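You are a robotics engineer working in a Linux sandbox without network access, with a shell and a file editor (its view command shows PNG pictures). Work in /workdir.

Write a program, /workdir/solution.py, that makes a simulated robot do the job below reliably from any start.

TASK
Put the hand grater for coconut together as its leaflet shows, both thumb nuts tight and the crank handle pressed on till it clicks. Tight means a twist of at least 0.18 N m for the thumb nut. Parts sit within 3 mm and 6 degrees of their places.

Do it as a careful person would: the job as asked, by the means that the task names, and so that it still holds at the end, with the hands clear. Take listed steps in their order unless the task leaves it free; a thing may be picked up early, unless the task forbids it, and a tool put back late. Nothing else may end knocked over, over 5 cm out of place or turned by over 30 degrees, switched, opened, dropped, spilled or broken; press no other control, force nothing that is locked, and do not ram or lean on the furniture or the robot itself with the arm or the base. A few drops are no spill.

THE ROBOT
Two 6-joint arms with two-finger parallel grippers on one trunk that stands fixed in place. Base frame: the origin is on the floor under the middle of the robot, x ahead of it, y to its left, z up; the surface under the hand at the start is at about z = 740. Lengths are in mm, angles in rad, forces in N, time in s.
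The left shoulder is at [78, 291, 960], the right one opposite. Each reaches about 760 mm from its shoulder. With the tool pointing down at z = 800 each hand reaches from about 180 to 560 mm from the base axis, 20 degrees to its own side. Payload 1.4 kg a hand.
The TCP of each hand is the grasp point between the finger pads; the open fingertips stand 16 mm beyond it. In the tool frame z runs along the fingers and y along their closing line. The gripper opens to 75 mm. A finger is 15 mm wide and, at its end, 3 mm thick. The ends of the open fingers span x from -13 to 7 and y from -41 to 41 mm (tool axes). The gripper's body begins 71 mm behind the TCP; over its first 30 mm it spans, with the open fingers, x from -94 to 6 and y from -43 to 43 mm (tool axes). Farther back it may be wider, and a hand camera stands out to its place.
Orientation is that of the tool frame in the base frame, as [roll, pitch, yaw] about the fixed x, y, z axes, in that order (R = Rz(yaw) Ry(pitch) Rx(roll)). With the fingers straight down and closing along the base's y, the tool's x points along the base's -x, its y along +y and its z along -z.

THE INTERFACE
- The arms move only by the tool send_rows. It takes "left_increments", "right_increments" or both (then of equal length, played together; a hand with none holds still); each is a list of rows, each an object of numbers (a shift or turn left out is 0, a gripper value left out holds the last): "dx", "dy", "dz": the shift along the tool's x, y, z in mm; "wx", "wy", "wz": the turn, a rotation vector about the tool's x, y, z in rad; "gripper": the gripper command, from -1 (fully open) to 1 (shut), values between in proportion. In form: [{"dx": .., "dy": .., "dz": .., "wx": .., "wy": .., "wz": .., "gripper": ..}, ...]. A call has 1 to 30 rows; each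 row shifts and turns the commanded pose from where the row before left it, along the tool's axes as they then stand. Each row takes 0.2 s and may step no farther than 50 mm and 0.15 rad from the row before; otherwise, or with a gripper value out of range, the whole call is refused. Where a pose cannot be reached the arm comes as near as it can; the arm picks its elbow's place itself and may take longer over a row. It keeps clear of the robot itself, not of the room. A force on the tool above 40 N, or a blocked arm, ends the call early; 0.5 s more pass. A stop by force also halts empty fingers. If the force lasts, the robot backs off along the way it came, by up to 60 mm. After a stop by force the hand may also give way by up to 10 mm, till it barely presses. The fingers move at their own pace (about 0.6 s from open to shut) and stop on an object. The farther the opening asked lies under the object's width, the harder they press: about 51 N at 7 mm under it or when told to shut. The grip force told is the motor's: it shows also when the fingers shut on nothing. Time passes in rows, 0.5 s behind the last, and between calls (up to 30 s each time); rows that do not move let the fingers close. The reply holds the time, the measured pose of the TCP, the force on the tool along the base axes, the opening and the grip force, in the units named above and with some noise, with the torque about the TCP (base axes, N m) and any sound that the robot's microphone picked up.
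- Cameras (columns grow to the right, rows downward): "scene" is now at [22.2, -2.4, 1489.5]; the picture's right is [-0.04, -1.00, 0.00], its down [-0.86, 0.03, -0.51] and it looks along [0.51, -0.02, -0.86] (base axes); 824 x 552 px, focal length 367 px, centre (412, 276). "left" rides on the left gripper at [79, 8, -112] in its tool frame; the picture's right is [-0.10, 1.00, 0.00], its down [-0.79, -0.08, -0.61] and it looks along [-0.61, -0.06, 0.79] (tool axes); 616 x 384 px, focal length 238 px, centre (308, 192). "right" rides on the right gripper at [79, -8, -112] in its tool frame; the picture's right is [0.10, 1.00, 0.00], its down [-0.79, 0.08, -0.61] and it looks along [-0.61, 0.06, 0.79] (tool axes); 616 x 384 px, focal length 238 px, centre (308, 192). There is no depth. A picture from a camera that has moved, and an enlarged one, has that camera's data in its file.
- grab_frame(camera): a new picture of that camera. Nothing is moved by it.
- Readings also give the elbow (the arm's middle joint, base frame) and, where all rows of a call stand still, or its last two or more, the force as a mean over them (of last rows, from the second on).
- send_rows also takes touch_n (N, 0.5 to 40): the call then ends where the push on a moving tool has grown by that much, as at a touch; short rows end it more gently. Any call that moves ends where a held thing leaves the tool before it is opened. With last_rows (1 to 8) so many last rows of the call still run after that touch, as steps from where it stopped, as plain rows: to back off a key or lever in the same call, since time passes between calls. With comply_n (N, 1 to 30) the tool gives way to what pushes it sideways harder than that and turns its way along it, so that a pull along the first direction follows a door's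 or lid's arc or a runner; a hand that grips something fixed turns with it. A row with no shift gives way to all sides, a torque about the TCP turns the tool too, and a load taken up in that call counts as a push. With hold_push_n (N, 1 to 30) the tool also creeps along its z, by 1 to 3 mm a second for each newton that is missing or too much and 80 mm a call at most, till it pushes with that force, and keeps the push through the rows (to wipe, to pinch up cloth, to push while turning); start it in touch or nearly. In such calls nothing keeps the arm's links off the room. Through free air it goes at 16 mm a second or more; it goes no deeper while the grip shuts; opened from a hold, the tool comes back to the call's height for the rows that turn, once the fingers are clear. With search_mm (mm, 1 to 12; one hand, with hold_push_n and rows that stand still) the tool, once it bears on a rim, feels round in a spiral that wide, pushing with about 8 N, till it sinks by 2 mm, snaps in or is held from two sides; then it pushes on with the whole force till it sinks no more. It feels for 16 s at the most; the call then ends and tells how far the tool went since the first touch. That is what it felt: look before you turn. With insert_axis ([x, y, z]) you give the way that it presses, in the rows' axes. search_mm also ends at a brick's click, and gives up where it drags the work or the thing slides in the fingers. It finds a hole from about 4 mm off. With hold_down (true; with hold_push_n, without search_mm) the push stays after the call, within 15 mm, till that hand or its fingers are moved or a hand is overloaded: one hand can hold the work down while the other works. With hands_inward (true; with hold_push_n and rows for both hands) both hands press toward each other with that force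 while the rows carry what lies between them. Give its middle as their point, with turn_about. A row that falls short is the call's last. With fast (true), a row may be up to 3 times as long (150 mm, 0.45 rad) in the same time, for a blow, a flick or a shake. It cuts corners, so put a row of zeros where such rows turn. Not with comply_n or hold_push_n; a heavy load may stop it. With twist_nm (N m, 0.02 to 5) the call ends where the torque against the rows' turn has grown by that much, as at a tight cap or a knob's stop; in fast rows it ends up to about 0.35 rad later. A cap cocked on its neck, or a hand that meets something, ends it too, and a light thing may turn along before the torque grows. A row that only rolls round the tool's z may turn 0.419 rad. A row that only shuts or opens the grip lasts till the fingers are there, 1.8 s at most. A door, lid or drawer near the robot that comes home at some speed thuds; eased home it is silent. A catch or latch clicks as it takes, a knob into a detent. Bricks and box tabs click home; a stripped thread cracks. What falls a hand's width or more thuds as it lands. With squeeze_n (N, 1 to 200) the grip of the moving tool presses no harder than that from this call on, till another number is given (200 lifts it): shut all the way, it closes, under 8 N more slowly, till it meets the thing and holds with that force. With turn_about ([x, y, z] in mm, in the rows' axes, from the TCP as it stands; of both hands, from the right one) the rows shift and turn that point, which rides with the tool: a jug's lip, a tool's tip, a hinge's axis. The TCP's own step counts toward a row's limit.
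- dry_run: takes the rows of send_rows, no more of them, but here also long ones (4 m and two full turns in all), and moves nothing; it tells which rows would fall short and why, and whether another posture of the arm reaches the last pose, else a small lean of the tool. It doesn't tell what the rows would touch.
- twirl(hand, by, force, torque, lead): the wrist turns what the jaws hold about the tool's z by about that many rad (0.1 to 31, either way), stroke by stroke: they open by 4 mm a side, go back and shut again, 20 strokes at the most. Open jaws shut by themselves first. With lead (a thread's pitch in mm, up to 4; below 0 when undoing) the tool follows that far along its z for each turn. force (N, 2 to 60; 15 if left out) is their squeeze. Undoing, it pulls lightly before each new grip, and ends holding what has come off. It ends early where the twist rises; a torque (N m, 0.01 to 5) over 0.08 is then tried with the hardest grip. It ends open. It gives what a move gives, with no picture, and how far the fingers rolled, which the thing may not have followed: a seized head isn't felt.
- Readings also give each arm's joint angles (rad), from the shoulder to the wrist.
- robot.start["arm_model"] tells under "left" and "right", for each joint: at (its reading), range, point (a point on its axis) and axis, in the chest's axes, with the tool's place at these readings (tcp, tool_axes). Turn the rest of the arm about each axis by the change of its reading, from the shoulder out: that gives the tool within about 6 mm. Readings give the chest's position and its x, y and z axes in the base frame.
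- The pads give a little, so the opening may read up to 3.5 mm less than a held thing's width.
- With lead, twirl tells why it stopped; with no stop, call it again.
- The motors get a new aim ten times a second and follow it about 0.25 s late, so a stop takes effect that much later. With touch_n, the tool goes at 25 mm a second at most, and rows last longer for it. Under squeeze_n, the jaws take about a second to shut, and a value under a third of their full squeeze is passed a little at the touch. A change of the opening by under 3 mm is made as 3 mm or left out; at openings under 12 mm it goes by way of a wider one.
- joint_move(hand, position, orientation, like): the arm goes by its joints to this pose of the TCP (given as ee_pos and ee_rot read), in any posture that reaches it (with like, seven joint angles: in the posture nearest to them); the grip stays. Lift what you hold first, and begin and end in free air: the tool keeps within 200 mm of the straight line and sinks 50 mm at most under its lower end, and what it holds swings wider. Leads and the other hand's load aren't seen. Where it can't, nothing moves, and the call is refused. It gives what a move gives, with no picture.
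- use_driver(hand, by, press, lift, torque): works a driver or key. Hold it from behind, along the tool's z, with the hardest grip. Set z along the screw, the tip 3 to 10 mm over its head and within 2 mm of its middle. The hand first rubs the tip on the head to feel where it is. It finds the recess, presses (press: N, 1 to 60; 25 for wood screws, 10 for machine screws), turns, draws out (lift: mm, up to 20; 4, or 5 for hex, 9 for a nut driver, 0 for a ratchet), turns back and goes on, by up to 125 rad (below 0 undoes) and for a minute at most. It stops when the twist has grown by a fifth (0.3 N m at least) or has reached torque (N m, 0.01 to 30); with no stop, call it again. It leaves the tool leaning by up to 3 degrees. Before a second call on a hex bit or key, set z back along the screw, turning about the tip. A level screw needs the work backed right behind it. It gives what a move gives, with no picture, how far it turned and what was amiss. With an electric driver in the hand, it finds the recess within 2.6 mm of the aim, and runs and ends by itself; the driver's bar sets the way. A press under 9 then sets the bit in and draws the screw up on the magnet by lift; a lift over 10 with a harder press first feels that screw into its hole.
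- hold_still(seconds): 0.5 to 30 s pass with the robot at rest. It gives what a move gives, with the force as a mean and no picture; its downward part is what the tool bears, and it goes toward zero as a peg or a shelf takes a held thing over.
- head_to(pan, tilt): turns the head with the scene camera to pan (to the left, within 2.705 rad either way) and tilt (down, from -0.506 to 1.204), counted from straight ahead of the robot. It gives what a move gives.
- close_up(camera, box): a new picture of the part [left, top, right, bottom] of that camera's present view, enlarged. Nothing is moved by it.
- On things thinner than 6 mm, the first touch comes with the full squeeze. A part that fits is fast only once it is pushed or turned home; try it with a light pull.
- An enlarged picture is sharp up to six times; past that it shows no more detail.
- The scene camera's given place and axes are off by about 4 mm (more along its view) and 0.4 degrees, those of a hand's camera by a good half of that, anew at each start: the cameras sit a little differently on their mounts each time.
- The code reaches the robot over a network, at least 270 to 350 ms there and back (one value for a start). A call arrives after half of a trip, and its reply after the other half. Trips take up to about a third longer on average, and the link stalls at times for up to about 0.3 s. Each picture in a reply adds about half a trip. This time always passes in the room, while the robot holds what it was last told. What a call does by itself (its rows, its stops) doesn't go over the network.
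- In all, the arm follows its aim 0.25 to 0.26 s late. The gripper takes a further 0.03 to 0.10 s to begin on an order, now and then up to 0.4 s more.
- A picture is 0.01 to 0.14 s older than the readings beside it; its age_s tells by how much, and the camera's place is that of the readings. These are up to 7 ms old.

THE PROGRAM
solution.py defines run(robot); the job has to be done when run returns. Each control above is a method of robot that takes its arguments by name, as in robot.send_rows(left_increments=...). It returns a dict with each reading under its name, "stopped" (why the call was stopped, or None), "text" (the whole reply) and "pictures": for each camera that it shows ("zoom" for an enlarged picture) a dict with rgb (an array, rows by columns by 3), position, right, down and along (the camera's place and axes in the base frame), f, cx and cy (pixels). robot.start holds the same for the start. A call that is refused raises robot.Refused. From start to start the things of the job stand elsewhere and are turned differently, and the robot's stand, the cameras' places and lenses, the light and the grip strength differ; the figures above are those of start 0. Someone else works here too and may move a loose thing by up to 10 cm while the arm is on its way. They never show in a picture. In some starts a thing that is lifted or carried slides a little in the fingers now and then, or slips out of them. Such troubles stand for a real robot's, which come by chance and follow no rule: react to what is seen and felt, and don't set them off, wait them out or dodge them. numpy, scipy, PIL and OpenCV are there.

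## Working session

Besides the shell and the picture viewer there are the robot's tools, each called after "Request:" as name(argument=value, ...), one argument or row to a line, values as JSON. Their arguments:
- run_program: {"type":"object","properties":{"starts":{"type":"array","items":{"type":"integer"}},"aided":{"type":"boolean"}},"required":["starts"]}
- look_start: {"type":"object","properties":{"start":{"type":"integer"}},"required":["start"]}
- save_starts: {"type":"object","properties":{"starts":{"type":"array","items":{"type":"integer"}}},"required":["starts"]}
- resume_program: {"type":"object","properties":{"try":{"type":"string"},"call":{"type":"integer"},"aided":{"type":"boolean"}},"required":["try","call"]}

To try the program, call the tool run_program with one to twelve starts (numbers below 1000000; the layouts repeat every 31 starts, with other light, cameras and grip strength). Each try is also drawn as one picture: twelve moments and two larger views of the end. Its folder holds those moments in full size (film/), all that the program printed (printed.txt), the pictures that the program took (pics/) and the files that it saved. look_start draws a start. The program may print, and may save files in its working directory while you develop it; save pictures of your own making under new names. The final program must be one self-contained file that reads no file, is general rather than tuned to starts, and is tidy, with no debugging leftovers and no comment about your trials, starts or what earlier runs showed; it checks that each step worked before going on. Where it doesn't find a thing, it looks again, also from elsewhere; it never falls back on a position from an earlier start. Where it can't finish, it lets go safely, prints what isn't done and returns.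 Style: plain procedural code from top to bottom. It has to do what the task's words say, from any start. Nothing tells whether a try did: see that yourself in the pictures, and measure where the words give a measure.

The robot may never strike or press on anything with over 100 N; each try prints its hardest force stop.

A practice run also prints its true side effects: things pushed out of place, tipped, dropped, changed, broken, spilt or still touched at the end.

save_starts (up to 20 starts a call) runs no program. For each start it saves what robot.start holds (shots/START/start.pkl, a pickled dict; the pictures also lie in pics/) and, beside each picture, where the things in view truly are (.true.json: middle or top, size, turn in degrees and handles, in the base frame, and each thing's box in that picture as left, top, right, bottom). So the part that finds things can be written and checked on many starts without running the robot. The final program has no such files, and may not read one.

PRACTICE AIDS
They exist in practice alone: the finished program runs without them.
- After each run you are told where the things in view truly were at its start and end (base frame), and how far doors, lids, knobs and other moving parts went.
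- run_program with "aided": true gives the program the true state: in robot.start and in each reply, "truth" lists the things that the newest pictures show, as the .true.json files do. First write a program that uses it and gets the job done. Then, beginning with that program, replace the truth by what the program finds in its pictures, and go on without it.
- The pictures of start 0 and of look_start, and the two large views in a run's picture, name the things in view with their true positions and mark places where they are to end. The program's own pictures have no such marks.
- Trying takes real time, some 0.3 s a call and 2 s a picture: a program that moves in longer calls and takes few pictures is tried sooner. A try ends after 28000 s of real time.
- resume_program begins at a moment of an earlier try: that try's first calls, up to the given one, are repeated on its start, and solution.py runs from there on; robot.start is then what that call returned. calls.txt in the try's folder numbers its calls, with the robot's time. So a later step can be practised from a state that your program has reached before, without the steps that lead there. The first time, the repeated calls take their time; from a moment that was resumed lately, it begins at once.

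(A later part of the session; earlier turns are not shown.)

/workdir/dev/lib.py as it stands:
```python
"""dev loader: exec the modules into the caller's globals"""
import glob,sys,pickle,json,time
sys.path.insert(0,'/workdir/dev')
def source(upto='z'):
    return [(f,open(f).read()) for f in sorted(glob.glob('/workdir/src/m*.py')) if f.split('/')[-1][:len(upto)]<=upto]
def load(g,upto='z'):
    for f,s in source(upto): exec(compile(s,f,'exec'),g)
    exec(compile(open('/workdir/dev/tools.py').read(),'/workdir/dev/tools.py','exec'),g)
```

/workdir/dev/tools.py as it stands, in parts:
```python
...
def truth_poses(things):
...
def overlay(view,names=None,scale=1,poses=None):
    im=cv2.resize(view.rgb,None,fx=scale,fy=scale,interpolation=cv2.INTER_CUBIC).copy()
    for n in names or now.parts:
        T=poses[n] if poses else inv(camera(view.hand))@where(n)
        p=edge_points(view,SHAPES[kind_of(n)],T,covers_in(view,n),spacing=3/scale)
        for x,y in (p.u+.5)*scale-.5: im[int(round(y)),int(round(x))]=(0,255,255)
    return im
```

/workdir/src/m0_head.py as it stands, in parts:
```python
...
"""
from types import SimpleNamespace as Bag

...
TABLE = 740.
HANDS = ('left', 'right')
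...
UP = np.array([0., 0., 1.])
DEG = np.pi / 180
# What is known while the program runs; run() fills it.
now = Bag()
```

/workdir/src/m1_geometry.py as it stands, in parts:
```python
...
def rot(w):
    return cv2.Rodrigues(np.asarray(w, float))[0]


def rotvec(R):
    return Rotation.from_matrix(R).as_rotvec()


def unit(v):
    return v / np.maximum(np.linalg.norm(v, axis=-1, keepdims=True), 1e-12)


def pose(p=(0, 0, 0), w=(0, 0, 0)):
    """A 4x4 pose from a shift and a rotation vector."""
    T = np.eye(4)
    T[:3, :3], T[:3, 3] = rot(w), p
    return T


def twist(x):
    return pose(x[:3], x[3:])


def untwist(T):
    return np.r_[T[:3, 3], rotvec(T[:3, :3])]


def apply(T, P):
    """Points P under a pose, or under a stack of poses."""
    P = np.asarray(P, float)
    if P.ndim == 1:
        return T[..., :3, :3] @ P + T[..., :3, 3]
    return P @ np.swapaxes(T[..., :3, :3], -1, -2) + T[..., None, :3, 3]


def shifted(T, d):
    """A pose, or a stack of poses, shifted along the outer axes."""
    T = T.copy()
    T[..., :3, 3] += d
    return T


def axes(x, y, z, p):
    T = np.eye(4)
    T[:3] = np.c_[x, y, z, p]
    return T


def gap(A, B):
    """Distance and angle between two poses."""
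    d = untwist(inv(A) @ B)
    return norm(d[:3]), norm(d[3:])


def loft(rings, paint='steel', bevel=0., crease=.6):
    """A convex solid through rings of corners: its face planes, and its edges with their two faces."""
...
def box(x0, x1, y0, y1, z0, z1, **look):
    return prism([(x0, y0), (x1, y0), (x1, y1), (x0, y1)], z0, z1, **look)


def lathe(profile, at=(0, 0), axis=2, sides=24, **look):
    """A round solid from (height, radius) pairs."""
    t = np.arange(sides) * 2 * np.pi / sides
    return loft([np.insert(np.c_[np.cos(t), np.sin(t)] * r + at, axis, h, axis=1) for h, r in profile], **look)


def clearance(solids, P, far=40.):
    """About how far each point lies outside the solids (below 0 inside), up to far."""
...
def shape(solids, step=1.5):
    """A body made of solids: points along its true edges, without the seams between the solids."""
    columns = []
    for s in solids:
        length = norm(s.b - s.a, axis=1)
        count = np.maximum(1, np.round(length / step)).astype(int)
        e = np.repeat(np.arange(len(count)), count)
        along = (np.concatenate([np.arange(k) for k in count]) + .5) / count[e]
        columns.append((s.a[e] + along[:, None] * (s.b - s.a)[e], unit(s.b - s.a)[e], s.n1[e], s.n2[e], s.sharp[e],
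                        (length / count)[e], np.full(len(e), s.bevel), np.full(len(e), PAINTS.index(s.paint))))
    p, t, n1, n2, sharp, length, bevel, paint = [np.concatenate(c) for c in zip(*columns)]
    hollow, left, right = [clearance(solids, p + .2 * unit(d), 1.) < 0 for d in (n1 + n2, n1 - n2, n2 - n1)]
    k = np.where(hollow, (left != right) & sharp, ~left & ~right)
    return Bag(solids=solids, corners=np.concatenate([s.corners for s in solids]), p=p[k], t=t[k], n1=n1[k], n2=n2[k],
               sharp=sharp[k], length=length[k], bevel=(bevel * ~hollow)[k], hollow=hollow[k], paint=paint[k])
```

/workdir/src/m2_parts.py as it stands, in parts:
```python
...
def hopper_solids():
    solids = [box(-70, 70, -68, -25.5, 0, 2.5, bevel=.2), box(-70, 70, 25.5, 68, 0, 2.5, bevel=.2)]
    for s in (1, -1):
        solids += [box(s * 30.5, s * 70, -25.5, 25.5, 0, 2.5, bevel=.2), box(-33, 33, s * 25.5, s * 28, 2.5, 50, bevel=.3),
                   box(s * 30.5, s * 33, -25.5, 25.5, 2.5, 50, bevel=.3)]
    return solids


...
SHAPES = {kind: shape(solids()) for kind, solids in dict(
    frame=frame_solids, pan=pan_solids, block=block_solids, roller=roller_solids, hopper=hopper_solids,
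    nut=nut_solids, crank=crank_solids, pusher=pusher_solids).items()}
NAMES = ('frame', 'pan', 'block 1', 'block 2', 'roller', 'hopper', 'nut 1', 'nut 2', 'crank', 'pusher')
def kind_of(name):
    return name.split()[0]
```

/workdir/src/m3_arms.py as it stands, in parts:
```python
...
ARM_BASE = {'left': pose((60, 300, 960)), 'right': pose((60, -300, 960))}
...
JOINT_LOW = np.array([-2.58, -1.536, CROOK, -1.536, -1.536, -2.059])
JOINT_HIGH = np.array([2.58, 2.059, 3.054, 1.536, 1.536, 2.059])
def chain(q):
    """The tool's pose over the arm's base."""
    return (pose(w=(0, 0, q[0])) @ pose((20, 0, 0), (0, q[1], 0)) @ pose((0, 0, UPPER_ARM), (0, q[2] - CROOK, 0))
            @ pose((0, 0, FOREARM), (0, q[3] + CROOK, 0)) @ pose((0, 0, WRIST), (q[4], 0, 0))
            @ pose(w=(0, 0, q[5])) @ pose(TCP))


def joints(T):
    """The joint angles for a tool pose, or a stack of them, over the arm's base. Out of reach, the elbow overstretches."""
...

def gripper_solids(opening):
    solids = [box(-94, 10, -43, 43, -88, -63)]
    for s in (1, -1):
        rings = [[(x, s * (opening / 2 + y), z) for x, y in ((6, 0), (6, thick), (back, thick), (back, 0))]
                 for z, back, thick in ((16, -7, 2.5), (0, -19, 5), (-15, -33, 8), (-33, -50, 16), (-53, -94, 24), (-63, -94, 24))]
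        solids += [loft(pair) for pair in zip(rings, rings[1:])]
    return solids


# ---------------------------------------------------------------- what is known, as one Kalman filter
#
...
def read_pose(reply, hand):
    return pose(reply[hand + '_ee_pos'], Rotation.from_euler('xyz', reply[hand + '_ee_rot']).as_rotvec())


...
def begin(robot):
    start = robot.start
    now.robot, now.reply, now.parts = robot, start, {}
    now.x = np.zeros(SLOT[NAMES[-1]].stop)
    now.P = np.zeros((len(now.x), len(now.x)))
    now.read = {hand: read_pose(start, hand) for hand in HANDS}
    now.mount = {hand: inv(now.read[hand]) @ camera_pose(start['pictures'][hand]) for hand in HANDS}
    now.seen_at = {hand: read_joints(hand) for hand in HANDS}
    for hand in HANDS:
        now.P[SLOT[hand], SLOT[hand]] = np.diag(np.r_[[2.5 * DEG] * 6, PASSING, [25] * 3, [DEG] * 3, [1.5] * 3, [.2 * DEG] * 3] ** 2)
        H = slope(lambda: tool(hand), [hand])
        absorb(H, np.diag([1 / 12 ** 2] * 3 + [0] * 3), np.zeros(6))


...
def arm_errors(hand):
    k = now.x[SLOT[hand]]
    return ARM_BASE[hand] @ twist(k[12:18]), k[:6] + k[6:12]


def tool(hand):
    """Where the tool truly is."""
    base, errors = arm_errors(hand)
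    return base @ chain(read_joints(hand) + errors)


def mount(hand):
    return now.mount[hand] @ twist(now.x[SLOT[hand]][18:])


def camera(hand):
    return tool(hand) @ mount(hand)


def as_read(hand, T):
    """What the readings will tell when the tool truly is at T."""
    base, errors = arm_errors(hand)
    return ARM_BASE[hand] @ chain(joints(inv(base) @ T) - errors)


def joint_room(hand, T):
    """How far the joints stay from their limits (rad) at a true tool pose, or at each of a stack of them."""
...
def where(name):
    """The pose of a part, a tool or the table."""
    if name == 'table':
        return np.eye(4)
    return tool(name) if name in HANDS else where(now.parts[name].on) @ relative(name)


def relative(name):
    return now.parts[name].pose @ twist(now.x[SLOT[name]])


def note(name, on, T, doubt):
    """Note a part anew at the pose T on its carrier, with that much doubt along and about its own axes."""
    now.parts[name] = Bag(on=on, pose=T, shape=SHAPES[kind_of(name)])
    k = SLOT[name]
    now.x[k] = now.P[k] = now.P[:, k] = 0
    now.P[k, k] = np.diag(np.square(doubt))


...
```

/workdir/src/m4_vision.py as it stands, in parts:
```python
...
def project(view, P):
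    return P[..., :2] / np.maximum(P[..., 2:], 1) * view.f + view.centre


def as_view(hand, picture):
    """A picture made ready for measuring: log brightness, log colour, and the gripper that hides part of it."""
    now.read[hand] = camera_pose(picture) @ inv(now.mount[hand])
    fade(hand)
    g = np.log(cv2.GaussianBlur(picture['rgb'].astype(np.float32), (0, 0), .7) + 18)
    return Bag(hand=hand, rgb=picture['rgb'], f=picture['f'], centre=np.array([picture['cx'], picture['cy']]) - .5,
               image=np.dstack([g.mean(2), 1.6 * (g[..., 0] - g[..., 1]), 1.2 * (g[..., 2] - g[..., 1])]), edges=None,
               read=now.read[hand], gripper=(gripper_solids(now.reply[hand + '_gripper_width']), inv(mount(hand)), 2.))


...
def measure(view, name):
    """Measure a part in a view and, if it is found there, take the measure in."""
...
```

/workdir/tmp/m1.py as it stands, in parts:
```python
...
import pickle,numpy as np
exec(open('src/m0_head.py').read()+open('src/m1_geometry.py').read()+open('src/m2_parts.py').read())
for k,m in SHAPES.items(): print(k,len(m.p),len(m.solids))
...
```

View /workdir/tmp/a.png

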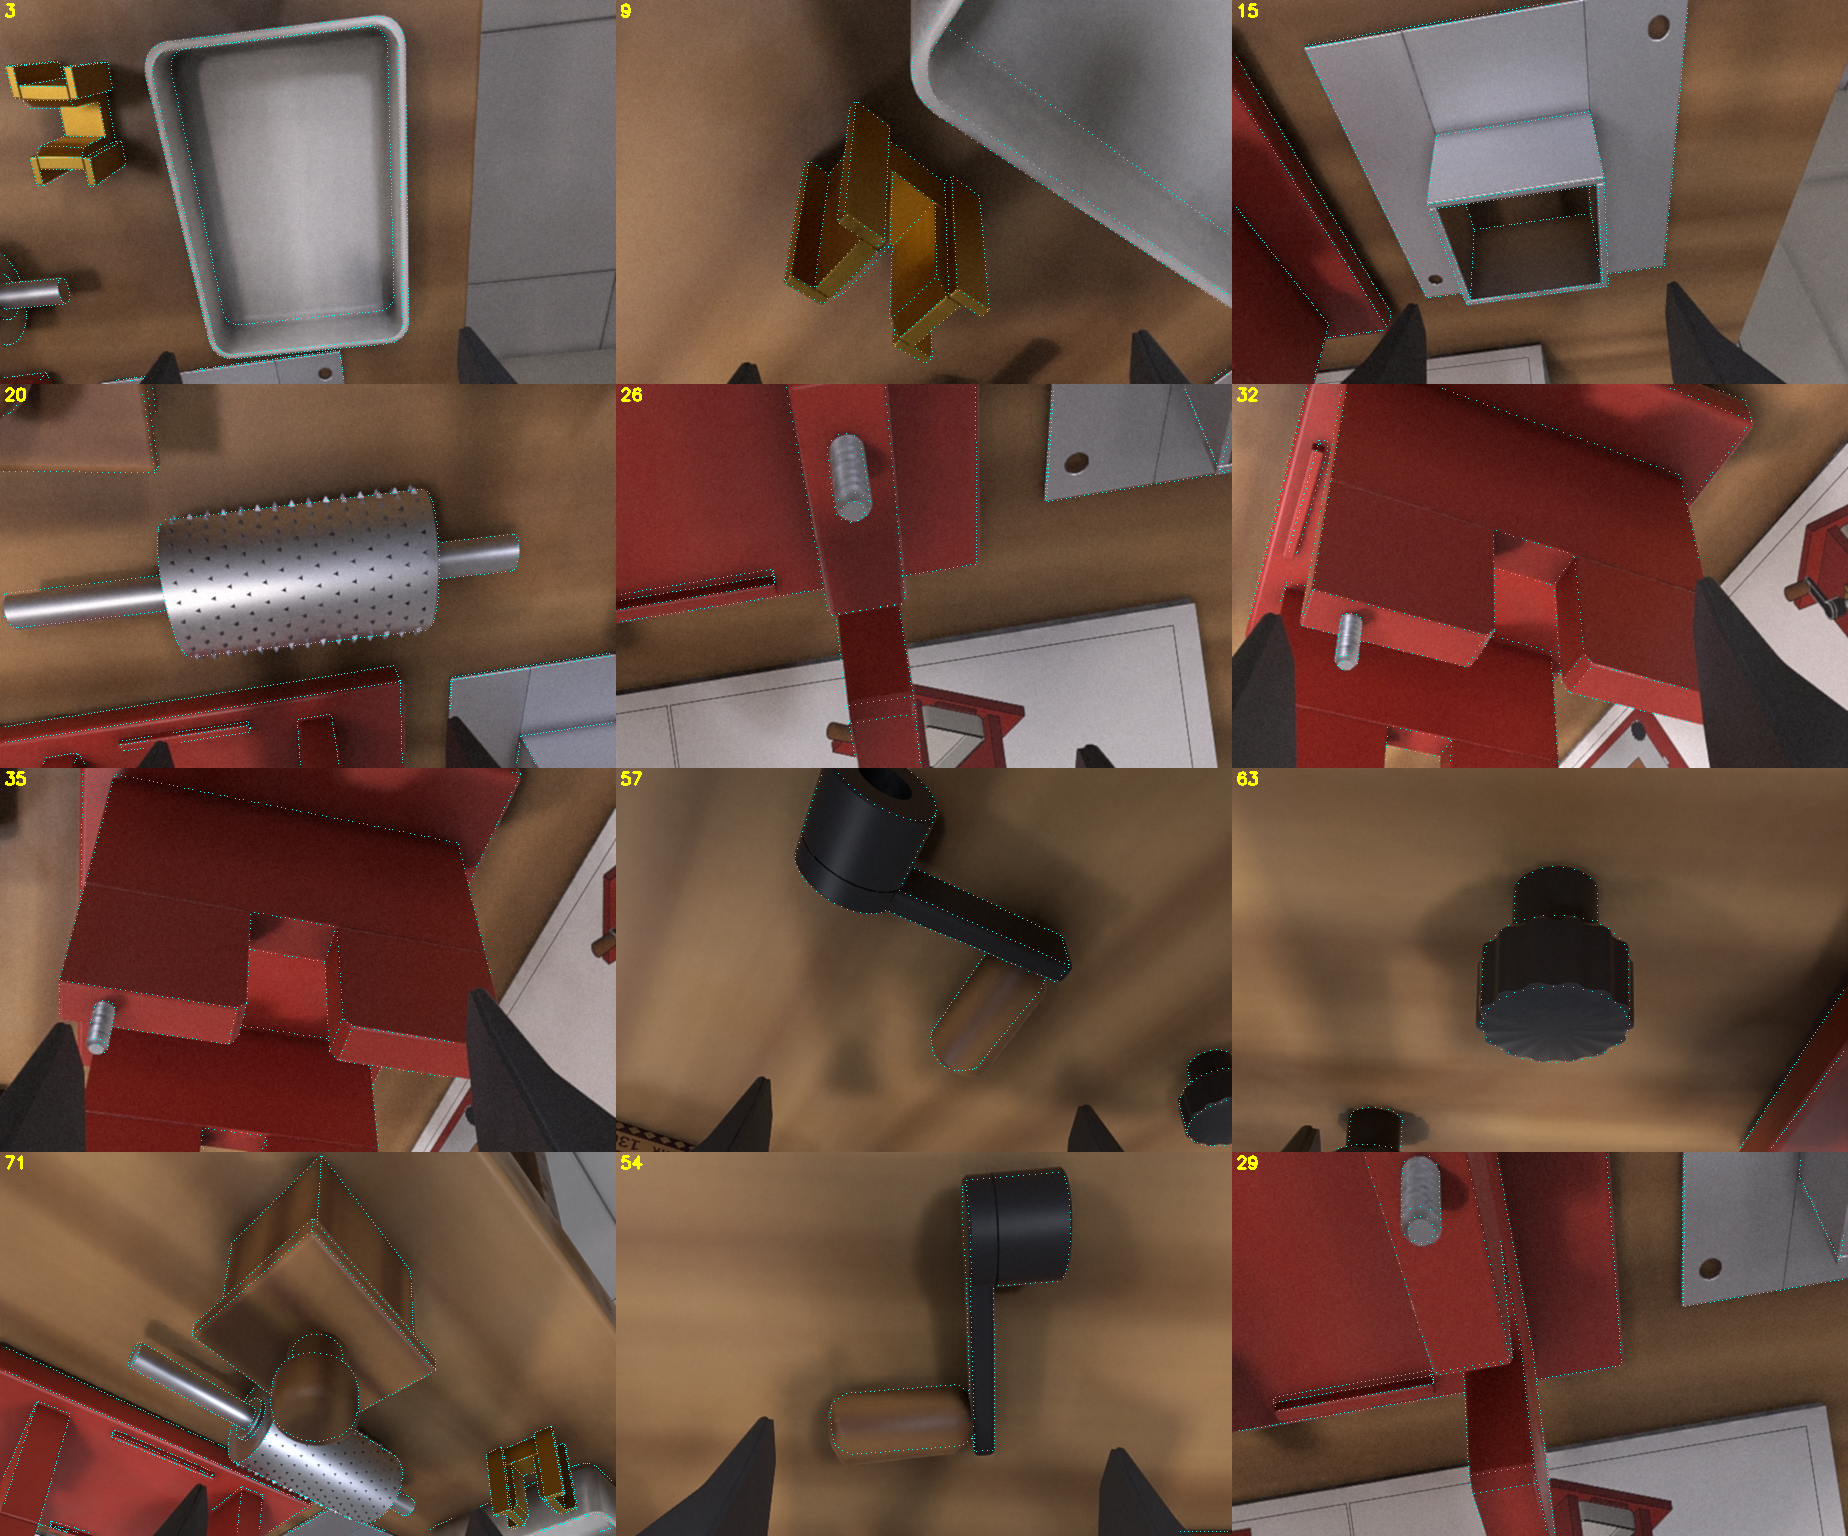

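```bash
cd /workdir
python - <<'E'
s=open('src/m2_parts.py').read()
s=s.replace("""                   box(s * 30.5, s * 33, -25.5, 25.5, 2.5, 50, bevel=.3)]""","""                   box(s * 30.5, s * 33, -25.5, 25.5, 2.5, 50, bevel=.3), lathe([(2.4, 4), (2.7, 4)], at=(s * 60, s * 55), sides=12)]""")
open('src/m2_parts.py','w').write(s)
s=open('src/m1_geometry.py').read()
s=s.replace("""    return Bag(solids=solids, corners=np.concatenate([s.corners for s in solids]), p=p[k], t=t[k], n1=n1[k], n2=n2[k],
               sharp=sharp[k], length=length[k], bevel=(bevel * ~hollow)[k], hollow=hollow[k], paint=paint[k])
""","""    corners = np.concatenate([s.corners for s in solids])
    dots = np.concatenate([corners, p[k]])
    return Bag(solids=solids, corners=corners, dots=dots[np.unique(np.round(dots / 6), axis=0, return_index=True)[1]],
               p=p[k], t=t[k], n1=n1[k], n2=n2[k], sharp=sharp[k], length=length[k], bevel=(bevel * ~hollow)[k],
               hollow=hollow[k], paint=paint[k])
""")
open('src/m1_geometry.py','w').write(s)
s=open('src/m3_arms.py').read()
a=s.index('def gripper_solids'); b=s.index('# ---------------------------------------------------------------- what is known')
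s=s[:a]+'''def finger_solids(opening):
    solids = [box(-97, 12, -46, 46, -90, -61)]
    for s in (1, -1):
        rings = [[(x, s * (opening / 2 + y), z) for x, y in ((6, 0), (6, thick), (back, thick), (back, 0))]
                 for z, back, thick in ((16, -8, 3), (0, -19, 5), (-15, -33, 9), (-33, -50, 17), (-53, -94, 24), (-63, -94, 24))]
        solids += [loft(pair) for pair in zip(rings, rings[1:])]
    return solids


@lru_cache(None)
def gripper_shape(opening):
    """The fingers, the motor, and the camera on its rod."""
    return shape(finger_solids(opening) + [box(-98, -8, -34, 34, -215, -90), box(-8, 66, -17, 17, -134, -106),
                                           box(66, 109, -29, 29, -139, -96)], step=6.)


'''+s[b:]
open('src/m3_arms.py','w').write(s)
s=open('src/m4_vision.py').read()
s=s.replace("gripper_solids(","finger_solids(").replace("inv(mount(hand)), 2.))","inv(mount(hand)), 1.5))")
open('src/m4_vision.py','w').write(s)
s=open('src/m0_head.py').read()
s=s.replace("from types import","from functools import lru_cache\nfrom types import")
s=s.replace("now = Bag()\n","now = Bag()\n\n\nclass Trouble(Exception):\n    \"\"\"A move did not go as meant.\"\"\"\n")
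open('src/m0_head.py','w').write(s)
E
cat > src/m5_motion.py <<'E'
# ---------------------------------------------------------------- keeping clear

def held_by(hand):
    return next((name for name, part in now.parts.items() if part.on == hand), None)


def obstacles(skip=()):
    """The parts that stand about, as shapes with their poses."""
    return [(part.shape, where(name)) for name, part in now.parts.items() if name not in skip and part.on not in HANDS]


def room_for(body, T, things, far=25.):
    """How much room, up to far, a body at T has to the table, the clutter and the things."""
    P = apply(T, body.dots)
    room, low, high = min(far, room_over_clutter(P)), P.min(0) - far, P.max(0) + far
    for other, S in things:
        Q = apply(S, other.dots)
        Q = Q[((Q > low) & (Q < high)).all(1)]
        if len(Q) and room > 0:
            room = min(room, clearance(body.solids, apply(inv(T), Q), room).min(),
                       clearance(other.solids, apply(inv(S), P), room).min())
    return room


def room_over_clutter(P):
    return P[:, 2].min() - TABLE


def hand_room(T, opening, things):
    return room_for(gripper_shape(round(opening / 2) * 2), T, things)


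# ---------------------------------------------------------------- moving and looking

def call(name, **args):
    try:
        reply = getattr(now.robot, name)(**args)
    except now.robot.Refused as why:
        raise Trouble(f'{name} was refused: {why}')
    if 'left_ee_pos' in reply:
        now.reply, now.read = reply, {hand: read_pose(reply, hand) for hand in HANDS}
    return reply


def opening_of(hand):
    return now.reply[hand + '_gripper_width']


def grip_value(opening):
    return float(np.clip(1 - opening / 37.6, -1, 1))


def as_row(T):
    return dict(zip(('dx', 'dy', 'dz', 'wx', 'wy', 'wz'), map(float, untwist(T))))


def rows_along(poses, step=40., turn=.13):
    """Rows along a line of poses, evenly paced."""
    cost = np.cumsum([0] + [max(d / step, a / turn) + 1e-9 for d, a in map(gap, poses, poses[1:])])
    marks = np.interp(np.linspace(0, cost[-1], int(cost[-1]) + 2), cost, np.arange(len(poses)))
    line = []
    for mark in marks:
        i = min(int(mark), len(poses) - 2)
        line.append(poses[i] @ twist(untwist(inv(poses[i]) @ poses[i + 1]) * (mark - i)))
    return [as_row(inv(A) @ B) for A, B in zip(line, line[1:])]


def send(hand, rows, **options):
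    for i in range(0, len(rows), 30):
        reply = call('send_rows', **{hand + '_increments': rows[i:i + 30]}, **options)
        if reply['stopped']:
            raise Trouble(f"the {hand} arm stopped: {reply['stopped']}")
    return reply


def slide(hand, T, step=25.):
    """Go straight toward a true pose, by what the readings still lack of it."""
    return send(hand, rows_along([now.read[hand], as_read(hand, T)], step))


def settle(hand, T, mm=1., deg=.6, tries=4):
    """Go straight to a true pose in free air, and make up for the joints' sag and friction."""
    for _ in range(tries):
        off, turned = gap(tool(hand), T)
        if off < mm and turned < deg * DEG:
            break
        slide(hand, T)


def shift_rows(hand, shifts, step=10.):
    """Rows through a list of shifts, each from the present pose and along the base's axes."""
    T = tool(hand)
    line = [now.read[hand]] + [as_read(hand, shifted(T, d)) for d in shifts]
    return [row for pair in zip(line, line[1:]) for row in rows_along(pair, step)]


def set_grip(hand, opening):
    call('send_rows', **{hand + '_increments': [{'gripper': grip_value(opening)}]})
    if opening == 0 or abs(opening_of(hand) - opening) > 3:
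        call('hold_still', seconds=.5)


def route(hand, goal, opening):
    """Legs of true poses from here to the goal that keep clear of everything: direct, or over the top."""
    base, errors = arm_errors(hand)
    things, load, start = obstacles(), held_by(hand), tool(hand)

    def room(T):
        free = hand_room(T, opening, things)
        return min(free, room_for(now.parts[load].shape, T @ relative(load), things)) if load else free

    def angles(T):
        q = joints(inv(base) @ T)
        slack = np.array([.03, .03, .25, .03, .03, .03])
        return np.clip(q, JOINT_LOW + np.maximum(errors, 0) + slack, JOINT_HIGH + np.minimum(errors, 0) - slack)

    ends = [(T[:3, 3], room(T)) for T in (start, goal)]
    first, last = joints(inv(base) @ start), joints(inv(base) @ goal)
    lows = sorted({start[2, 3], goal[2, 3]})
    for height, inward in [(None, 0)] + [(lows[-1] + h, back) for h in (0, 30, 60, 100, 150) for back in (0, 70, 150)]:
        stops = [first, last]
        if height is not None:
            for T in (start, goal):
                toward = unit((base[:3, 3] - T[:3, 3]) * (1, 1, 0))
                stops.insert(-1, angles(shifted(T, UP * (height - T[2, 3]) + toward * inward)))
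        legs = [[base @ chain(q) for q in np.linspace(a, b, int(np.abs(b - a).max() / .04) + 2)]
                for a, b in zip(stops, stops[1:]) if np.abs(b - a).max() > 1e-3]
        if all(room(T) >= min(20, *[free - 2 + .15 * norm(T[:3, 3] - p) for p, free in ends]) for leg in legs for T in leg):
            return legs
    raise Trouble(f'no free way for the {hand} hand')


def travel(hand, goal, opening=None):
    """Take the hand to a true pose along a free way, and open it meanwhile if told."""
    rows = []
    for leg in route(hand, goal, max(opening or 0, opening_of(hand))):
        rows += rows_along([as_read(hand, T) for T in leg]) + [{'dx': 0.}]
    if rows and opening is not None:
        rows[0]['gripper'] = grip_value(opening)
    if rows:
        send(hand, rows)
    elif opening is not None:
        set_grip(hand, opening)


def photo(hand, P=None):
    """A view from a hand camera, enlarged round the points P if they leave room for that."""
    if P is not None:
        wide = now.robot.start['pictures'][hand]
        size = np.array(wide['rgb'].shape[1::-1])
        u = project(Bag(f=wide['f'], centre=size / 2), apply(inv(camera(hand)), P))
        low, high = np.clip(u.min(0) - 18, 0, size), np.clip(u.max(0) + 18, 0, size * (1, .78))
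        half = size / 2 * max(.33, ((high - low) / size).max())
        if half[0] < .4 * size[0]:
            middle = np.clip((low + high) / 2, half, size - half)
            box_px = [int(v) for v in np.r_[middle - half, middle + half]]
            return as_view(hand, call('close_up', camera=hand, box=box_px)['pictures']['zoom'])
    return as_view(hand, call('grab_frame', camera=hand)['pictures'][hand])


def look(hand, *names):
    """Measure the named parts, and the others in view with them. Tells whether all named ones were found."""
    view = photo(hand, np.concatenate([apply(where(n), now.parts[n].shape.corners) for n in names]) if names else None)
    order = sorted(now.parts, key=lambda n: (n != 'frame', -np.ptp(now.parts[n].shape.corners, axis=0).prod()))
    now.fits = {n: measure(view, n) for n in order if now.parts[n].on in ('table', 'frame', hand)}
    now.view = view
    return all(now.fits[n] and now.fits[n].good for n in names)


E
cat > src/m6_plan.py <<'E'
# ---------------------------------------------------------------- choosing hands and grips

def grips_at(point, closing, width, opening, tilts=range(-60, 61, 10), down=(0, 0, -1), cost=0., beyond=0.):
    """Grips that close on a point of a part along a line, either way round, tilted about that line."""
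    found = []
    for y in (np.array(closing, float), -np.array(closing, float)):
        for tilt in tilts:
            z = rot(y * tilt * DEG) @ down
            found.append(Bag(T=axes(np.cross(y, z), y, z, point) @ pose((2, 0, -beyond)), width=width, opening=opening,
                             cost=cost + (tilt / 60) ** 2))
    return found


def spins(axis, step):
    return [pose(w=np.array(axis) * a * DEG) for a in range(0, 360, step)]


def spun(grips, turns):
    return [Bag(**{**vars(grip), 'T': S @ grip.T}) for S in turns for grip in grips]


HALF_TURNS = spins(UP, 180)
GRIPS = dict(
    pan=spun(grips_at((0, 63.6, 27), (0, 1, 0), 2.7, 22) + grips_at((46.6, 45, 27), (1, 0, 0), 2.7, 18, cost=.5)
             + grips_at((46.6, -45, 27), (1, 0, 0), 2.7, 18, cost=.5), HALF_TURNS),
    block=spun(grips_at((0, 14, 33), (1, 0, 0), 23, 44), HALF_TURNS),
    roller=spun(grips_at((2, 0, 0), (0, 1, 0), 46, 70, tilts=range(-45, 46, 15)), spins((1, 0, 0), 15)),
    hopper=grips_at((0, 0, 36), (0, 1, 0), 56, 75) + grips_at((0, 0, 36), (1, 0, 0), 66, 75, cost=.3),
    nut=spun(grips_at((0, 0, 21), (0, 1, 0), 26, 48, tilts=range(-45, 46, 15)), spins(UP, 15)[:12]),
    crank=grips_at((21.7, 0, -28), (1, 0, 0), 6.6, 26, down=(0, -1, 0), beyond=7, tilts=range(-40, 41, 10))
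    + grips_at((21.7, 0, -28), (1, 0, 0), 6.6, 26, down=(0, 1, 0), beyond=7, tilts=range(-40, 41, 10)),
    pusher=spun(grips_at((0, 0, 73), (0, 1, 0), 30, 54, tilts=range(-60, 61, 15)), spins(UP, 15)[:12]),
    frame=spun(sum([grips_at((60, y, 104), (1, 0, 0), 16, 40) for y in (-45, 45)], []), HALF_TURNS))
AHEAD = 45.


def backed(T, d):
    return T @ pose((0, 0, -d))


def pick_poses(T):
    """The poses that a pick with the tool at T goes through."""
    return [T, backed(T, AHEAD / 2), backed(T, AHEAD), shifted(T, UP * 35)]


def strain(hand, stacks):
    """A cost for how near the joints come to their limits in these poses; endless if too near."""
    room = np.min([joint_room(hand, T) for T in stacks], 0)
    return np.where(room > .04, 1.5 * np.exp(-room / .12), np.inf)


def crowding(poses, opening, things):
    """A cost for how near the gripper comes to things in these poses; endless if too near."""
    least = np.inf
    for T in poses:
        least = min(least, hand_room(T, opening, things))
        if least < 1.5:
            return np.inf
    return 1.5 * np.exp(-least / 3)


def choose(name, goals, start=None, hands=HANDS, upright=False, patience=400):
    """The best hand, grip and goal to take a part from its pose to one of the goals, or None.

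    A goal has the part's pose T, the shift to it from where the part is brought first (above), and a cost.
    """
    grips, things, best = GRIPS[kind_of(name)], obstacles([name]), None
    G, start = np.array([grip.T for grip in grips]), where(name) if start is None else start
    take, put = start @ G, np.array([goal.T for goal in goals])[:, None] @ G
    above = np.array([goal.above for goal in goals])[:, None]
    costs = np.array([strain(hand, pick_poses(take)) + strain(hand, [put, shifted(put, above), backed(put, 30)]) for hand in hands])
    costs += np.array([grip.cost for grip in grips]) + np.array([goal.cost for goal in goals])[:, None]
    costs += 2 + take[:, 2, 2] + put[..., 2, 2] + (np.where(put[..., 2, 2] < -.998, 0, np.inf) if upright else 0)
    at_start, checks = {}, 0
    for index in np.argsort(costs, axis=None):
        h, k, g = np.unravel_index(index, costs.shape)
        if costs[h, k, g] >= (best.cost - .15 if best else np.inf) or checks > patience:
            break
        if g not in at_start:
            at_start[g] = crowding(pick_poses(take[g])[:3], grips[g].opening, things + [(now.parts[name].shape, start)])
        cost = costs[h, k, g] + at_start[g]
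        if cost < (best.cost if best else np.inf):
            T, checks = put[k, g], checks + 1
            cost += crowding([T, shifted(T, goals[k].above / 2), backed(T, 30)], grips[g].width + 10, things)
            if cost < (best.cost if best else np.inf):
                best = Bag(hand=hands[h], grip=grips[g], goal=goals[k], cost=cost)
    return best


E
cat > src/m7_handle.py <<'E'
# ---------------------------------------------------------------- picking up and letting go

def park(hand):
    """Draw a hand back to its own side."""
    side = 1 if hand == 'left' else -1
    goal = ARM_BASE[hand] @ chain([side * .9, -.1, 1.75, 1.4, 0, 0])
    if gap(tool(hand), goal)[0] > 60:
        travel(hand, goal)


def use(hand):
    park(HANDS[1 - HANDS.index(hand)])


def reach_for(hand, name, grip):
    """Bring the open fingers round a part, looking at it on the way."""
    use(hand)
    travel(hand, backed(where(name) @ grip.T, AHEAD), grip.opening)
    for ahead in (AHEAD / 2, 0):
        if not look(hand, name):
            raise Trouble(f'the {name} is not where it was')
        slide(hand, backed(where(name) @ grip.T, ahead))
    settle(hand, where(name) @ grip.T, 1.2, 1.)


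def pick(hand, name, grip):
    reach_for(hand, name, grip)
    T = inv(tool(hand)) @ where(name)
    set_grip(hand, 0)
    if not -4.5 < opening_of(hand) - grip.width < 3:
        set_grip(hand, grip.opening)
        send(hand, shift_rows(hand, [-tool(hand)[:3, 2] * AHEAD], 25))
        raise Trouble(f'the fingers did not close well on the {name}')
    note(name, hand, shifted(T, (0, -(T @ grip.T)[1, 3], 0)), [1.5] * 3 + [.04] * 3)
    send(hand, shift_rows(hand, [UP * 35], 15))
    if not look(hand, name):
        raise Trouble(f'the {name} is not in the fingers')


def let_go(hand, on, width):
    """Open the fingers and draw back; the part is then noted on the table or the frame."""
    name = held_by(hand)
    note(name, on, inv(where(on)) @ where(name), [2.5] * 3 + [.04] * 3)
    set_grip(hand, width + 10)
    send(hand, shift_rows(hand, [-tool(hand)[:3, 2] * 30], 15))


def aim(hand, goal, shift=0):
    """The tool's pose that brings its part to the goal, which is told on the frame or the table."""
    return shifted(where(goal.on) @ goal.pose, shift) @ inv(relative(held_by(hand)))


E
cat >> dev/tools.py <<'E'

def say(*a):
    open('dbg.txt','a').write(f"[{DEV.n}|{now.reply.get('time',0) if hasattr(now,'reply') else 0:.0f}] "+' '.join(str(x) for x in a)+'\n')
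DEV=Bag(n=0,log=[],views=0)
def brief(r,h):
    return f"pos {np.array(r[h+'_ee_pos'])} F {np.array(r[h+'_ft_force'])} M {np.array(r[h+'_torque'])} w {r[h+'_gripper_width']} g {r[h+'_grasp_force']}"
def wrap_dev():
    g=globals(); call0=g['call']; look0=g['look']
    def call_(name,**a):
        try: r=call0(name,**a)
        except Trouble as e: say('REFUSED',e); raise
        finally: DEV.n+=1
        hs=[h for h in HANDS if h+'_increments' in a or a.get('hand')==h]
        if name not in('grab_frame','close_up'):
            extra=[l for l in r['text'].split('\n') if not any(l.startswith(k) for k in ('left_','right_','time','chest','head'))]
            say(name,{k:(len(v) if k.endswith('increments') else v) for k,v in a.items()},*[brief(r,h) for h in hs if h+'_ee_pos' in r],'STOP '+r['stopped'] if r.get('stopped') else '',*extra)
        DEV.log.append(dict(n=DEV.n,name=name,args=a,reply={k:v for k,v in r.items() if k!='pictures'}))
        return r
    def look_(hand,*names,**k):
        C0=tool(hand); t=time.time(); ok=look0(hand,*names,**k); d=gap(C0,tool(hand))
        say(f'look {hand} {names} ok={bool(ok)} f={now.view.f:.0f} {time.time()-t:.1f}s corr {d[0]:.1f}mm {d[1]/DEG:.2f}deg',*[f"{n[:3]}{n[-1] if ' ' in n else ''} {f.count}/{f.quality:.2f}/{f.surprise:.1f}"+('' if f.good else '!') for n,f in now.fits.items() if f])
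        keep_view(now.view)
        return ok
    g['call']=call_; g['look']=look_
def keep_view(v):
    os.makedirs('ov',exist_ok=True); cv2.imwrite(f'ov/{DEV.n:04d}.jpg',overlay(v)[...,::-1],[1,90])
    pickle.dump(dict(hand=v.hand,rgb=v.rgb,f=v.f,centre=v.centre,read=v.read,opening=opening_of(v.hand),C=camera(v.hand),mount=mount(v.hand),parts={n:(p.on,where(n)) for n,p in now.parts.items()},
        good={n:bool(f and f.good) for n,f in getattr(now,'fits',{}).items()}),open(f'ov/{DEV.n:04d}.pkl','wb'))
def checkpoint(tag=''):
    d={k:v for k,v in vars(now).items() if k not in('robot','view','fits','reply')}
    d['parts']={n:{k:v for k,v in vars(p).items() if k!='shape'} for n,p in now.parts.items()}
    d['reply']={k:v for k,v in now.reply.items() if k not in('pictures',)}
    pickle.dump((d,DEV.n),open(f'ck{DEV.n}.pkl','wb')); say('CHECKPOINT',DEV.n,tag)
def restore(robot,path):
    d,DEV.n=pickle.load(open(path,'rb')); vars(now).update(d); now.robot=robot
    now.parts={n:Bag(shape=SHAPES[kind_of(n)],**p) for n,p in d['parts'].items()}
    if 'left_ee_pos' in robot.start: now.reply=robot.start; now.read={h:read_pose(robot.start,h) for h in HANDS}
def from_truth(things):
    for n,T in truth_poses(things).items(): note(n,'table',T,[1,1,.3,.004,.004,.015] if n not in('crank','roller') else [2,2,2,.05,.05,.05])
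def rel(n,on='frame'):
    d=untwist(inv(where(on))@where(n)); return np.r_[d[:3],d[3:]/DEG]
def err(h,T):
    S=tool(h); return np.r_[S[:3,3]-T[:3,3],rotvec(S[:3,:3]@T[:3,:3].T)/DEG]
E
sed -i "s/        wide = now.robot.start\['pictures'\]\[hand\]/        wide = now.lens[hand]/; s/        size = np.array(wide\['rgb'\].shape\[1::-1\])/        size = wide.centre * 2/; s/u = project(Bag(f=wide\['f'\], centre=size \/ 2), apply/u = project(wide, apply/" src/m5_motion.py
python - <<'E'
s=open('/workdir/src/m3_arms.py').read()
s=s.replace("    now.seen_at =","    now.lens = {hand: Bag(f=p['f'], centre=np.array([p['cx'], p['cy']])) for hand, p in start['pictures'].items()}\n    now.seen_at =")
open('/workdir/src/m3_arms.py','w').write(s)
E
cat > tmp/p1.py <<'E'
import sys; sys.path.insert(0,'/workdir/dev')
import lib; lib.load(globals())
def layout(i):
    import glob
    things=[]
    for f in sorted(glob.glob(f'shots/{i}/pics/*.true.json')):
        for t in json.load(open(f))['things']:
            if not any(u['name']==t['name'] and u.get('centre')==t.get('centre') for u in things): things.append(t)
    return things
def G(name,T,above,cost=0): return Bag(on='frame',pose=T,T=where('frame')@T,above=np.array(above,float),cost=cost)
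if __name__=='__main__':
  for i in range(20):
    st=pickle.load(open(f'shots/{i}/start.pkl','rb')); begin(Bag(start=st)); from_truth(layout(i))
    s=f"{i} {where('frame')[:2,3]} "; t=time.time()
    miss=[n for n in NAMES if n not in now.parts]
    def tr(n,goals):
        global s
        if n not in now.parts: s+=f' | {n} ?'; return
        p=choose(n,goals)
        if p:
            T=p.goal.T@p.grip.T; s+=f" | {n} {p.hand[0]} {p.cost:.1f} t{np.degrees(np.arccos(-T[2,2])):.0f}"
        else: s+=f' | {n} NO'
        return p
    tr('pan',[G('pan',S@pose((0,y,16))@S2,UP*45,abs(y)/60) for S in HALF_TURNS for S2 in HALF_TURNS for y in (0,35,50,60)])
    note('pan','frame',pose((0,0,14)),[1]*6)
    for k,n in enumerate(('block 1','block 2')):
        tr(n,[G(n,HALF_TURNS[k]@pose((60,0,81.6))@S2,UP*66) for S2 in HALF_TURNS]); note(n,'frame',HALF_TURNS[k]@pose((60,0,81.6)),[1]*6)
    tr('roller',[G('roller',S@pose((0,0,99.6))@S2,UP*60) for S in HALF_TURNS for S2 in spins((1,0,0),15)])
    note('roller','frame',pose((0,0,99.6)),[1]*6)
    tr('hopper',[G('hopper',S@pose((0,0,127.6)),UP*35) for S in HALF_TURNS])
    print(s,f'{time.time()-t:.1f}s')
E
python tmp/p1.py
```

```text
0 [530. -22.]  | pan NO | block 1 l 1.2 t30 | block 2 r 0.8 t20 | roller r 0.9 t21 | hopper l 1.8 t40 0.5s
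1 [503.  27.]  | pan NO | block 1 r 0.7 t20 | block 2 l 0.5 t20 | roller l 0.6 t21 | hopper l 1.0 t30 0.6s
2 [545.  36.]  | pan l 1.8 t20 | block 1 l 0.7 t10 | block 2 NO | roller l 1.0 t33 | hopper l 1.7 t30 0.4s
3 [ 599. -131.]  | pan r 1.6 t20 | block 1 r 1.7 t40 | block 2 NO | roller r 1.1 t33 | hopper r 2.7 t50 0.3s
4 [ 551. -235.]  | pan NO | block 1 r 0.7 t20 | block 2 r 0.6 t20 | roller r 0.6 t21 | hopper NO 0.6s
5 [534.  -2.]  | pan l 1.8 t0 | block 1 r 0.8 t30 | block 2 l 1.1 t30 | roller r 1.1 t33 | hopper l 1.6 t40 0.4s
6 [547.  63.]  | pan NO | block 1 l 2.5 t30 | block 2 l 0.6 t20 | roller l 0.7 t21 | hopper l 1.2 t30 0.5s
7 [627.  98.]  | pan NO | block 1 NO | block 2 l 1.9 t40 | roller l 1.6 t41 | hopper l 1.7 t40 0.3s
8 [573.  10.]  | pan NO | block 1 r 1.2 t40 | block 2 l 1.1 t30 | roller l 2.0 t41 | hopper l 2.0 t40 0.4s
9 [494. -94.]  | pan l 1.6 t10 | block 1 r 0.3 t10 | block 2 r 0.9 t20 | roller r 0.6 t15 | hopper l 2.1 t40 0.3s
10 [480. 383.]  | pan l 2.0 t10 | block 1 NO | block 2 l 0.4 t10 | roller l 0.6 t15 | hopper l 0.3 t10 0.4s
11 [555.  57.]  | pan NO | block 1 r 1.2 t40 | block 2 l 1.0 t20 | roller l 0.9 t21 | hopper l 1.6 t30 0.5s
12 [573. 410.]  | pan NO | block 1 l 0.6 t20 | block 2 l 1.6 t30 | roller l 0.7 t21 | hopper l 1.8 t40 0.5s
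13 [546. -24.]  | pan NO | block 1 r 0.9 t30 | block 2 l 0.9 t30 | roller r 1.1 t33 | hopper l 2.0 t40 0.5s
14 [482. 214.]  | pan NO | block 1 l 0.8 t10 | block 2 l 0.8 t10 | roller l 0.6 t15 | hopper l 0.4 t0 0.7s
15 [556.  45.]  | pan NO | block 1 r 1.3 t40 | block 2 l 0.9 t30 | roller l 1.0 t33 | hopper l 1.7 t40 0.5s
16 [501. 196.]  | pan l 1.2 t0 | block 1 l 1.0 t10 | block 2 l 0.8 t10 | roller l 0.6 t15 | hopper l 0.6 t10 0.5s
17 [458. -70.]  | pan r 2.4 t40 | block 1 r 0.5 t20 | block 2 l 0.6 t20 | roller r 0.5 t15 | hopper l 1.3 t20 0.6s
18 [523. 260.]  | pan NO | block 1 l 0.7 t10 | block 2 l 0.6 t10 | roller l 0.6 t21 | hopper l 1.4 t20 0.7s
19 [550. -76.]  | pan r 1.6 t20 | block 1 l 1.3 t40 | block 2 r 0.6 t20 | roller r 0.8 t21 | hopper l 2.3 t50 0.2s
```

```bash
cd /workdir; cat > tmp/p2.py <<'E'
import sys; sys.path.insert(0,'/workdir/dev')
import lib; lib.load(globals())
F=pose((0,0,740)); things=[(SHAPES['frame'],F)]
for zg in (27,32):
 for sgn in (0,1):
  print('z',zg,'flip',sgn,' tilt:',list(range(-10,61,5)))
  for x in (-35,-25,-15,-5,5,15,25,35):
    gs=grips_at((x,-63.6,zg),(0,1,0),2.7,22,tilts=range(-10,61,5)); n=len(gs)//2; gs=gs[sgn*n:(sgn+1)*n]
    print(x,np.array([hand_room(F@pose((0,0,14))@g.T,12,things) for g in gs]).round(0), gs[-1].T[:3,0].round(1))
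E
python tmp/p2.py
```

```text
z 27 flip 0  tilt: [-10, -5, 0, 5, 10, 15, 20, 25, 30, 35, 40, 45, 50, 55, 60]
-35 [-11.  -4.  -8. -12. -12. -19. -27. -32. -33. -30. -27. -25. -19.  -4. -12.] [-0.5  0.   0.9]
-25 [ -6. -10. -13. -13. -13. -18. -23. -28. -31. -26. -20. -18. -14.  -4. -12.] [-0.5  0.   0.9]
-15 [-13. -10. -13. -13. -14. -15. -20. -24. -23. -18. -14. -14. -14.  -4. -12.] [-0.5  0.   0.9]
-5 [-14. -11. -13. -14. -13. -14. -16. -19. -14. -14. -13. -13. -14.  -4. -12.] [-0.5  0.   0.9]
5 [-14. -12. -13. -14. -14. -14. -13. -14. -14. -14. -13. -12. -13.  -4. -12.] [-0.5  0.   0.9]
15 [-14. -12. -13. -14. -14. -13. -13. -14. -14. -13. -14. -14. -10.  -4. -12.] [-0.5  0.   0.9]
25 [-12. -13. -13. -13. -14. -14. -14. -13. -12. -12.  -9.  -7.  -8.  -4. -12.] [-0.5  0.   0.9]
35 [-12. -14. -13. -13. -14. -13. -12. -12. -10.  -7.  -6.  -6.  -7.  -4. -12.] [-0.5  0.   0.9]
z 27 flip 1  tilt: [-10, -5, 0, 5, 10, 15, 20, 25, 30, 35, 40, 45, 50, 55, 60]
-35 [-12. -14. -13. -13. -14. -13. -12. -12. -10.  -7.  -6.  -6.  -7.  -4. -12.] [0.5 0.  0.9]
-25 [-12. -13. -13. -15. -14. -14. -14. -13. -12. -12.  -9.  -7.  -8.  -4. -12.] [0.5 0.  0.9]
-15 [-14. -12. -13. -16. -19. -14. -13. -14. -14. -13. -14. -14. -10.  -4. -12.] [0.5 0.  0.9]
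-5 [-14. -12. -13. -17. -20. -22. -15. -14. -14. -14. -13. -12. -13.  -4. -12.] [0.5 0.  0.9]
5 [-14. -11. -13. -17. -22. -26. -22. -19. -14. -14. -13. -13. -14.  -4. -12.] [0.5 0.  0.9]
15 [-13. -10. -13. -18. -24. -28. -28. -24. -23. -18. -14. -14. -14.  -4. -12.] [0.5 0.  0.9]
25 [ -6. -10. -13. -19. -25. -28. -28. -28. -31. -26. -20. -18. -14.  -4. -12.] [0.5 0.  0.9]
35 [-11.  -4.  -8. -13. -23. -28. -28. -32. -33. -30. -27. -25. -19.  -4. -12.] [0.5 0.  0.9]
z 32 flip 0  tilt: [-10, -5, 0, 5, 10, 15, 20, 25, 30, 35, 40, 45, 50, 55, 60]
-35 [-10.  -4.  -8. -12. -13. -15. -22. -27. -32. -32. -27. -24. -20. -18.  -7.] [-0.5  0.   0.9]
-25 [ -5. -11. -11. -12. -14. -14. -18. -23. -27. -23. -20. -17. -14. -14.  -7.] [-0.5  0.   0.9]
-15 [ -8. -14. -11. -12. -13. -14. -15. -19. -22. -17. -14. -14. -14. -14.  -7.] [-0.5  0.   0.9]
-5 [ -9. -14. -11. -13. -14. -13. -14. -15. -16. -13. -13. -13. -14. -13.  -7.] [-0.5  0.   0.9]
5 [-11. -14. -11. -14. -14. -14. -12. -14. -14. -14. -13. -13. -14. -14.  -7.] [-0.5  0.   0.9]
15 [-13. -13. -11. -14. -13. -13. -14. -14. -13. -14. -14. -13. -11.  -7.  -7.] [-0.5  0.   0.9]
25 [-14. -12. -11. -14. -14. -14. -13. -12. -13. -13.  -8.  -7.  -8.  -6.  -7.] [-0.5  0.   0.9]
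35 [-14. -12. -11. -14. -13. -12. -12. -13. -10.  -7.  -7.  -5.  -5.  -6.  -7.] [-0.5  0.   0.9]
z 32 flip 1  tilt: [-10, -5, 0, 5, 10, 15, 20, 25, 30, 35, 40, 45, 50, 55, 60]
-35 [-14. -12. -11. -14. -13. -12. -12. -13. -10.  -7.  -7.  -5.  -5.  -6.  -7.] [0.5 0.  0.9]
-25 [-14. -12. -11. -14. -14. -14. -13. -12. -13. -13.  -8.  -7.  -8.  -6.  -7.] [0.5 0.  0.9]
-15 [-14. -13. -11. -14. -14. -14. -14. -14. -13. -14. -14. -13. -11.  -7.  -7.] [0.5 0.  0.9]
-5 [-13. -14. -11. -14. -15. -18. -14. -14. -14. -14. -13. -13. -14. -14.  -7.] [0.5 0.  0.9]
5 [-13. -14. -11. -13. -17. -21. -23. -16. -16. -13. -13. -13. -14. -13.  -7.] [0.5 0.  0.9]
15 [ -9. -14. -11. -13. -19. -23. -27. -24. -22. -17. -14. -14. -14. -14.  -7.] [0.5 0.  0.9]
25 [ -5. -11. -11. -14. -21. -26. -28. -28. -27. -23. -20. -17. -14. -14.  -7.] [0.5 0.  0.9]
35 [-10.  -4.  -8. -13. -22. -28. -28. -28. -32. -32. -27. -24. -20. -18.  -7.] [0.5 0.  0.9]
```

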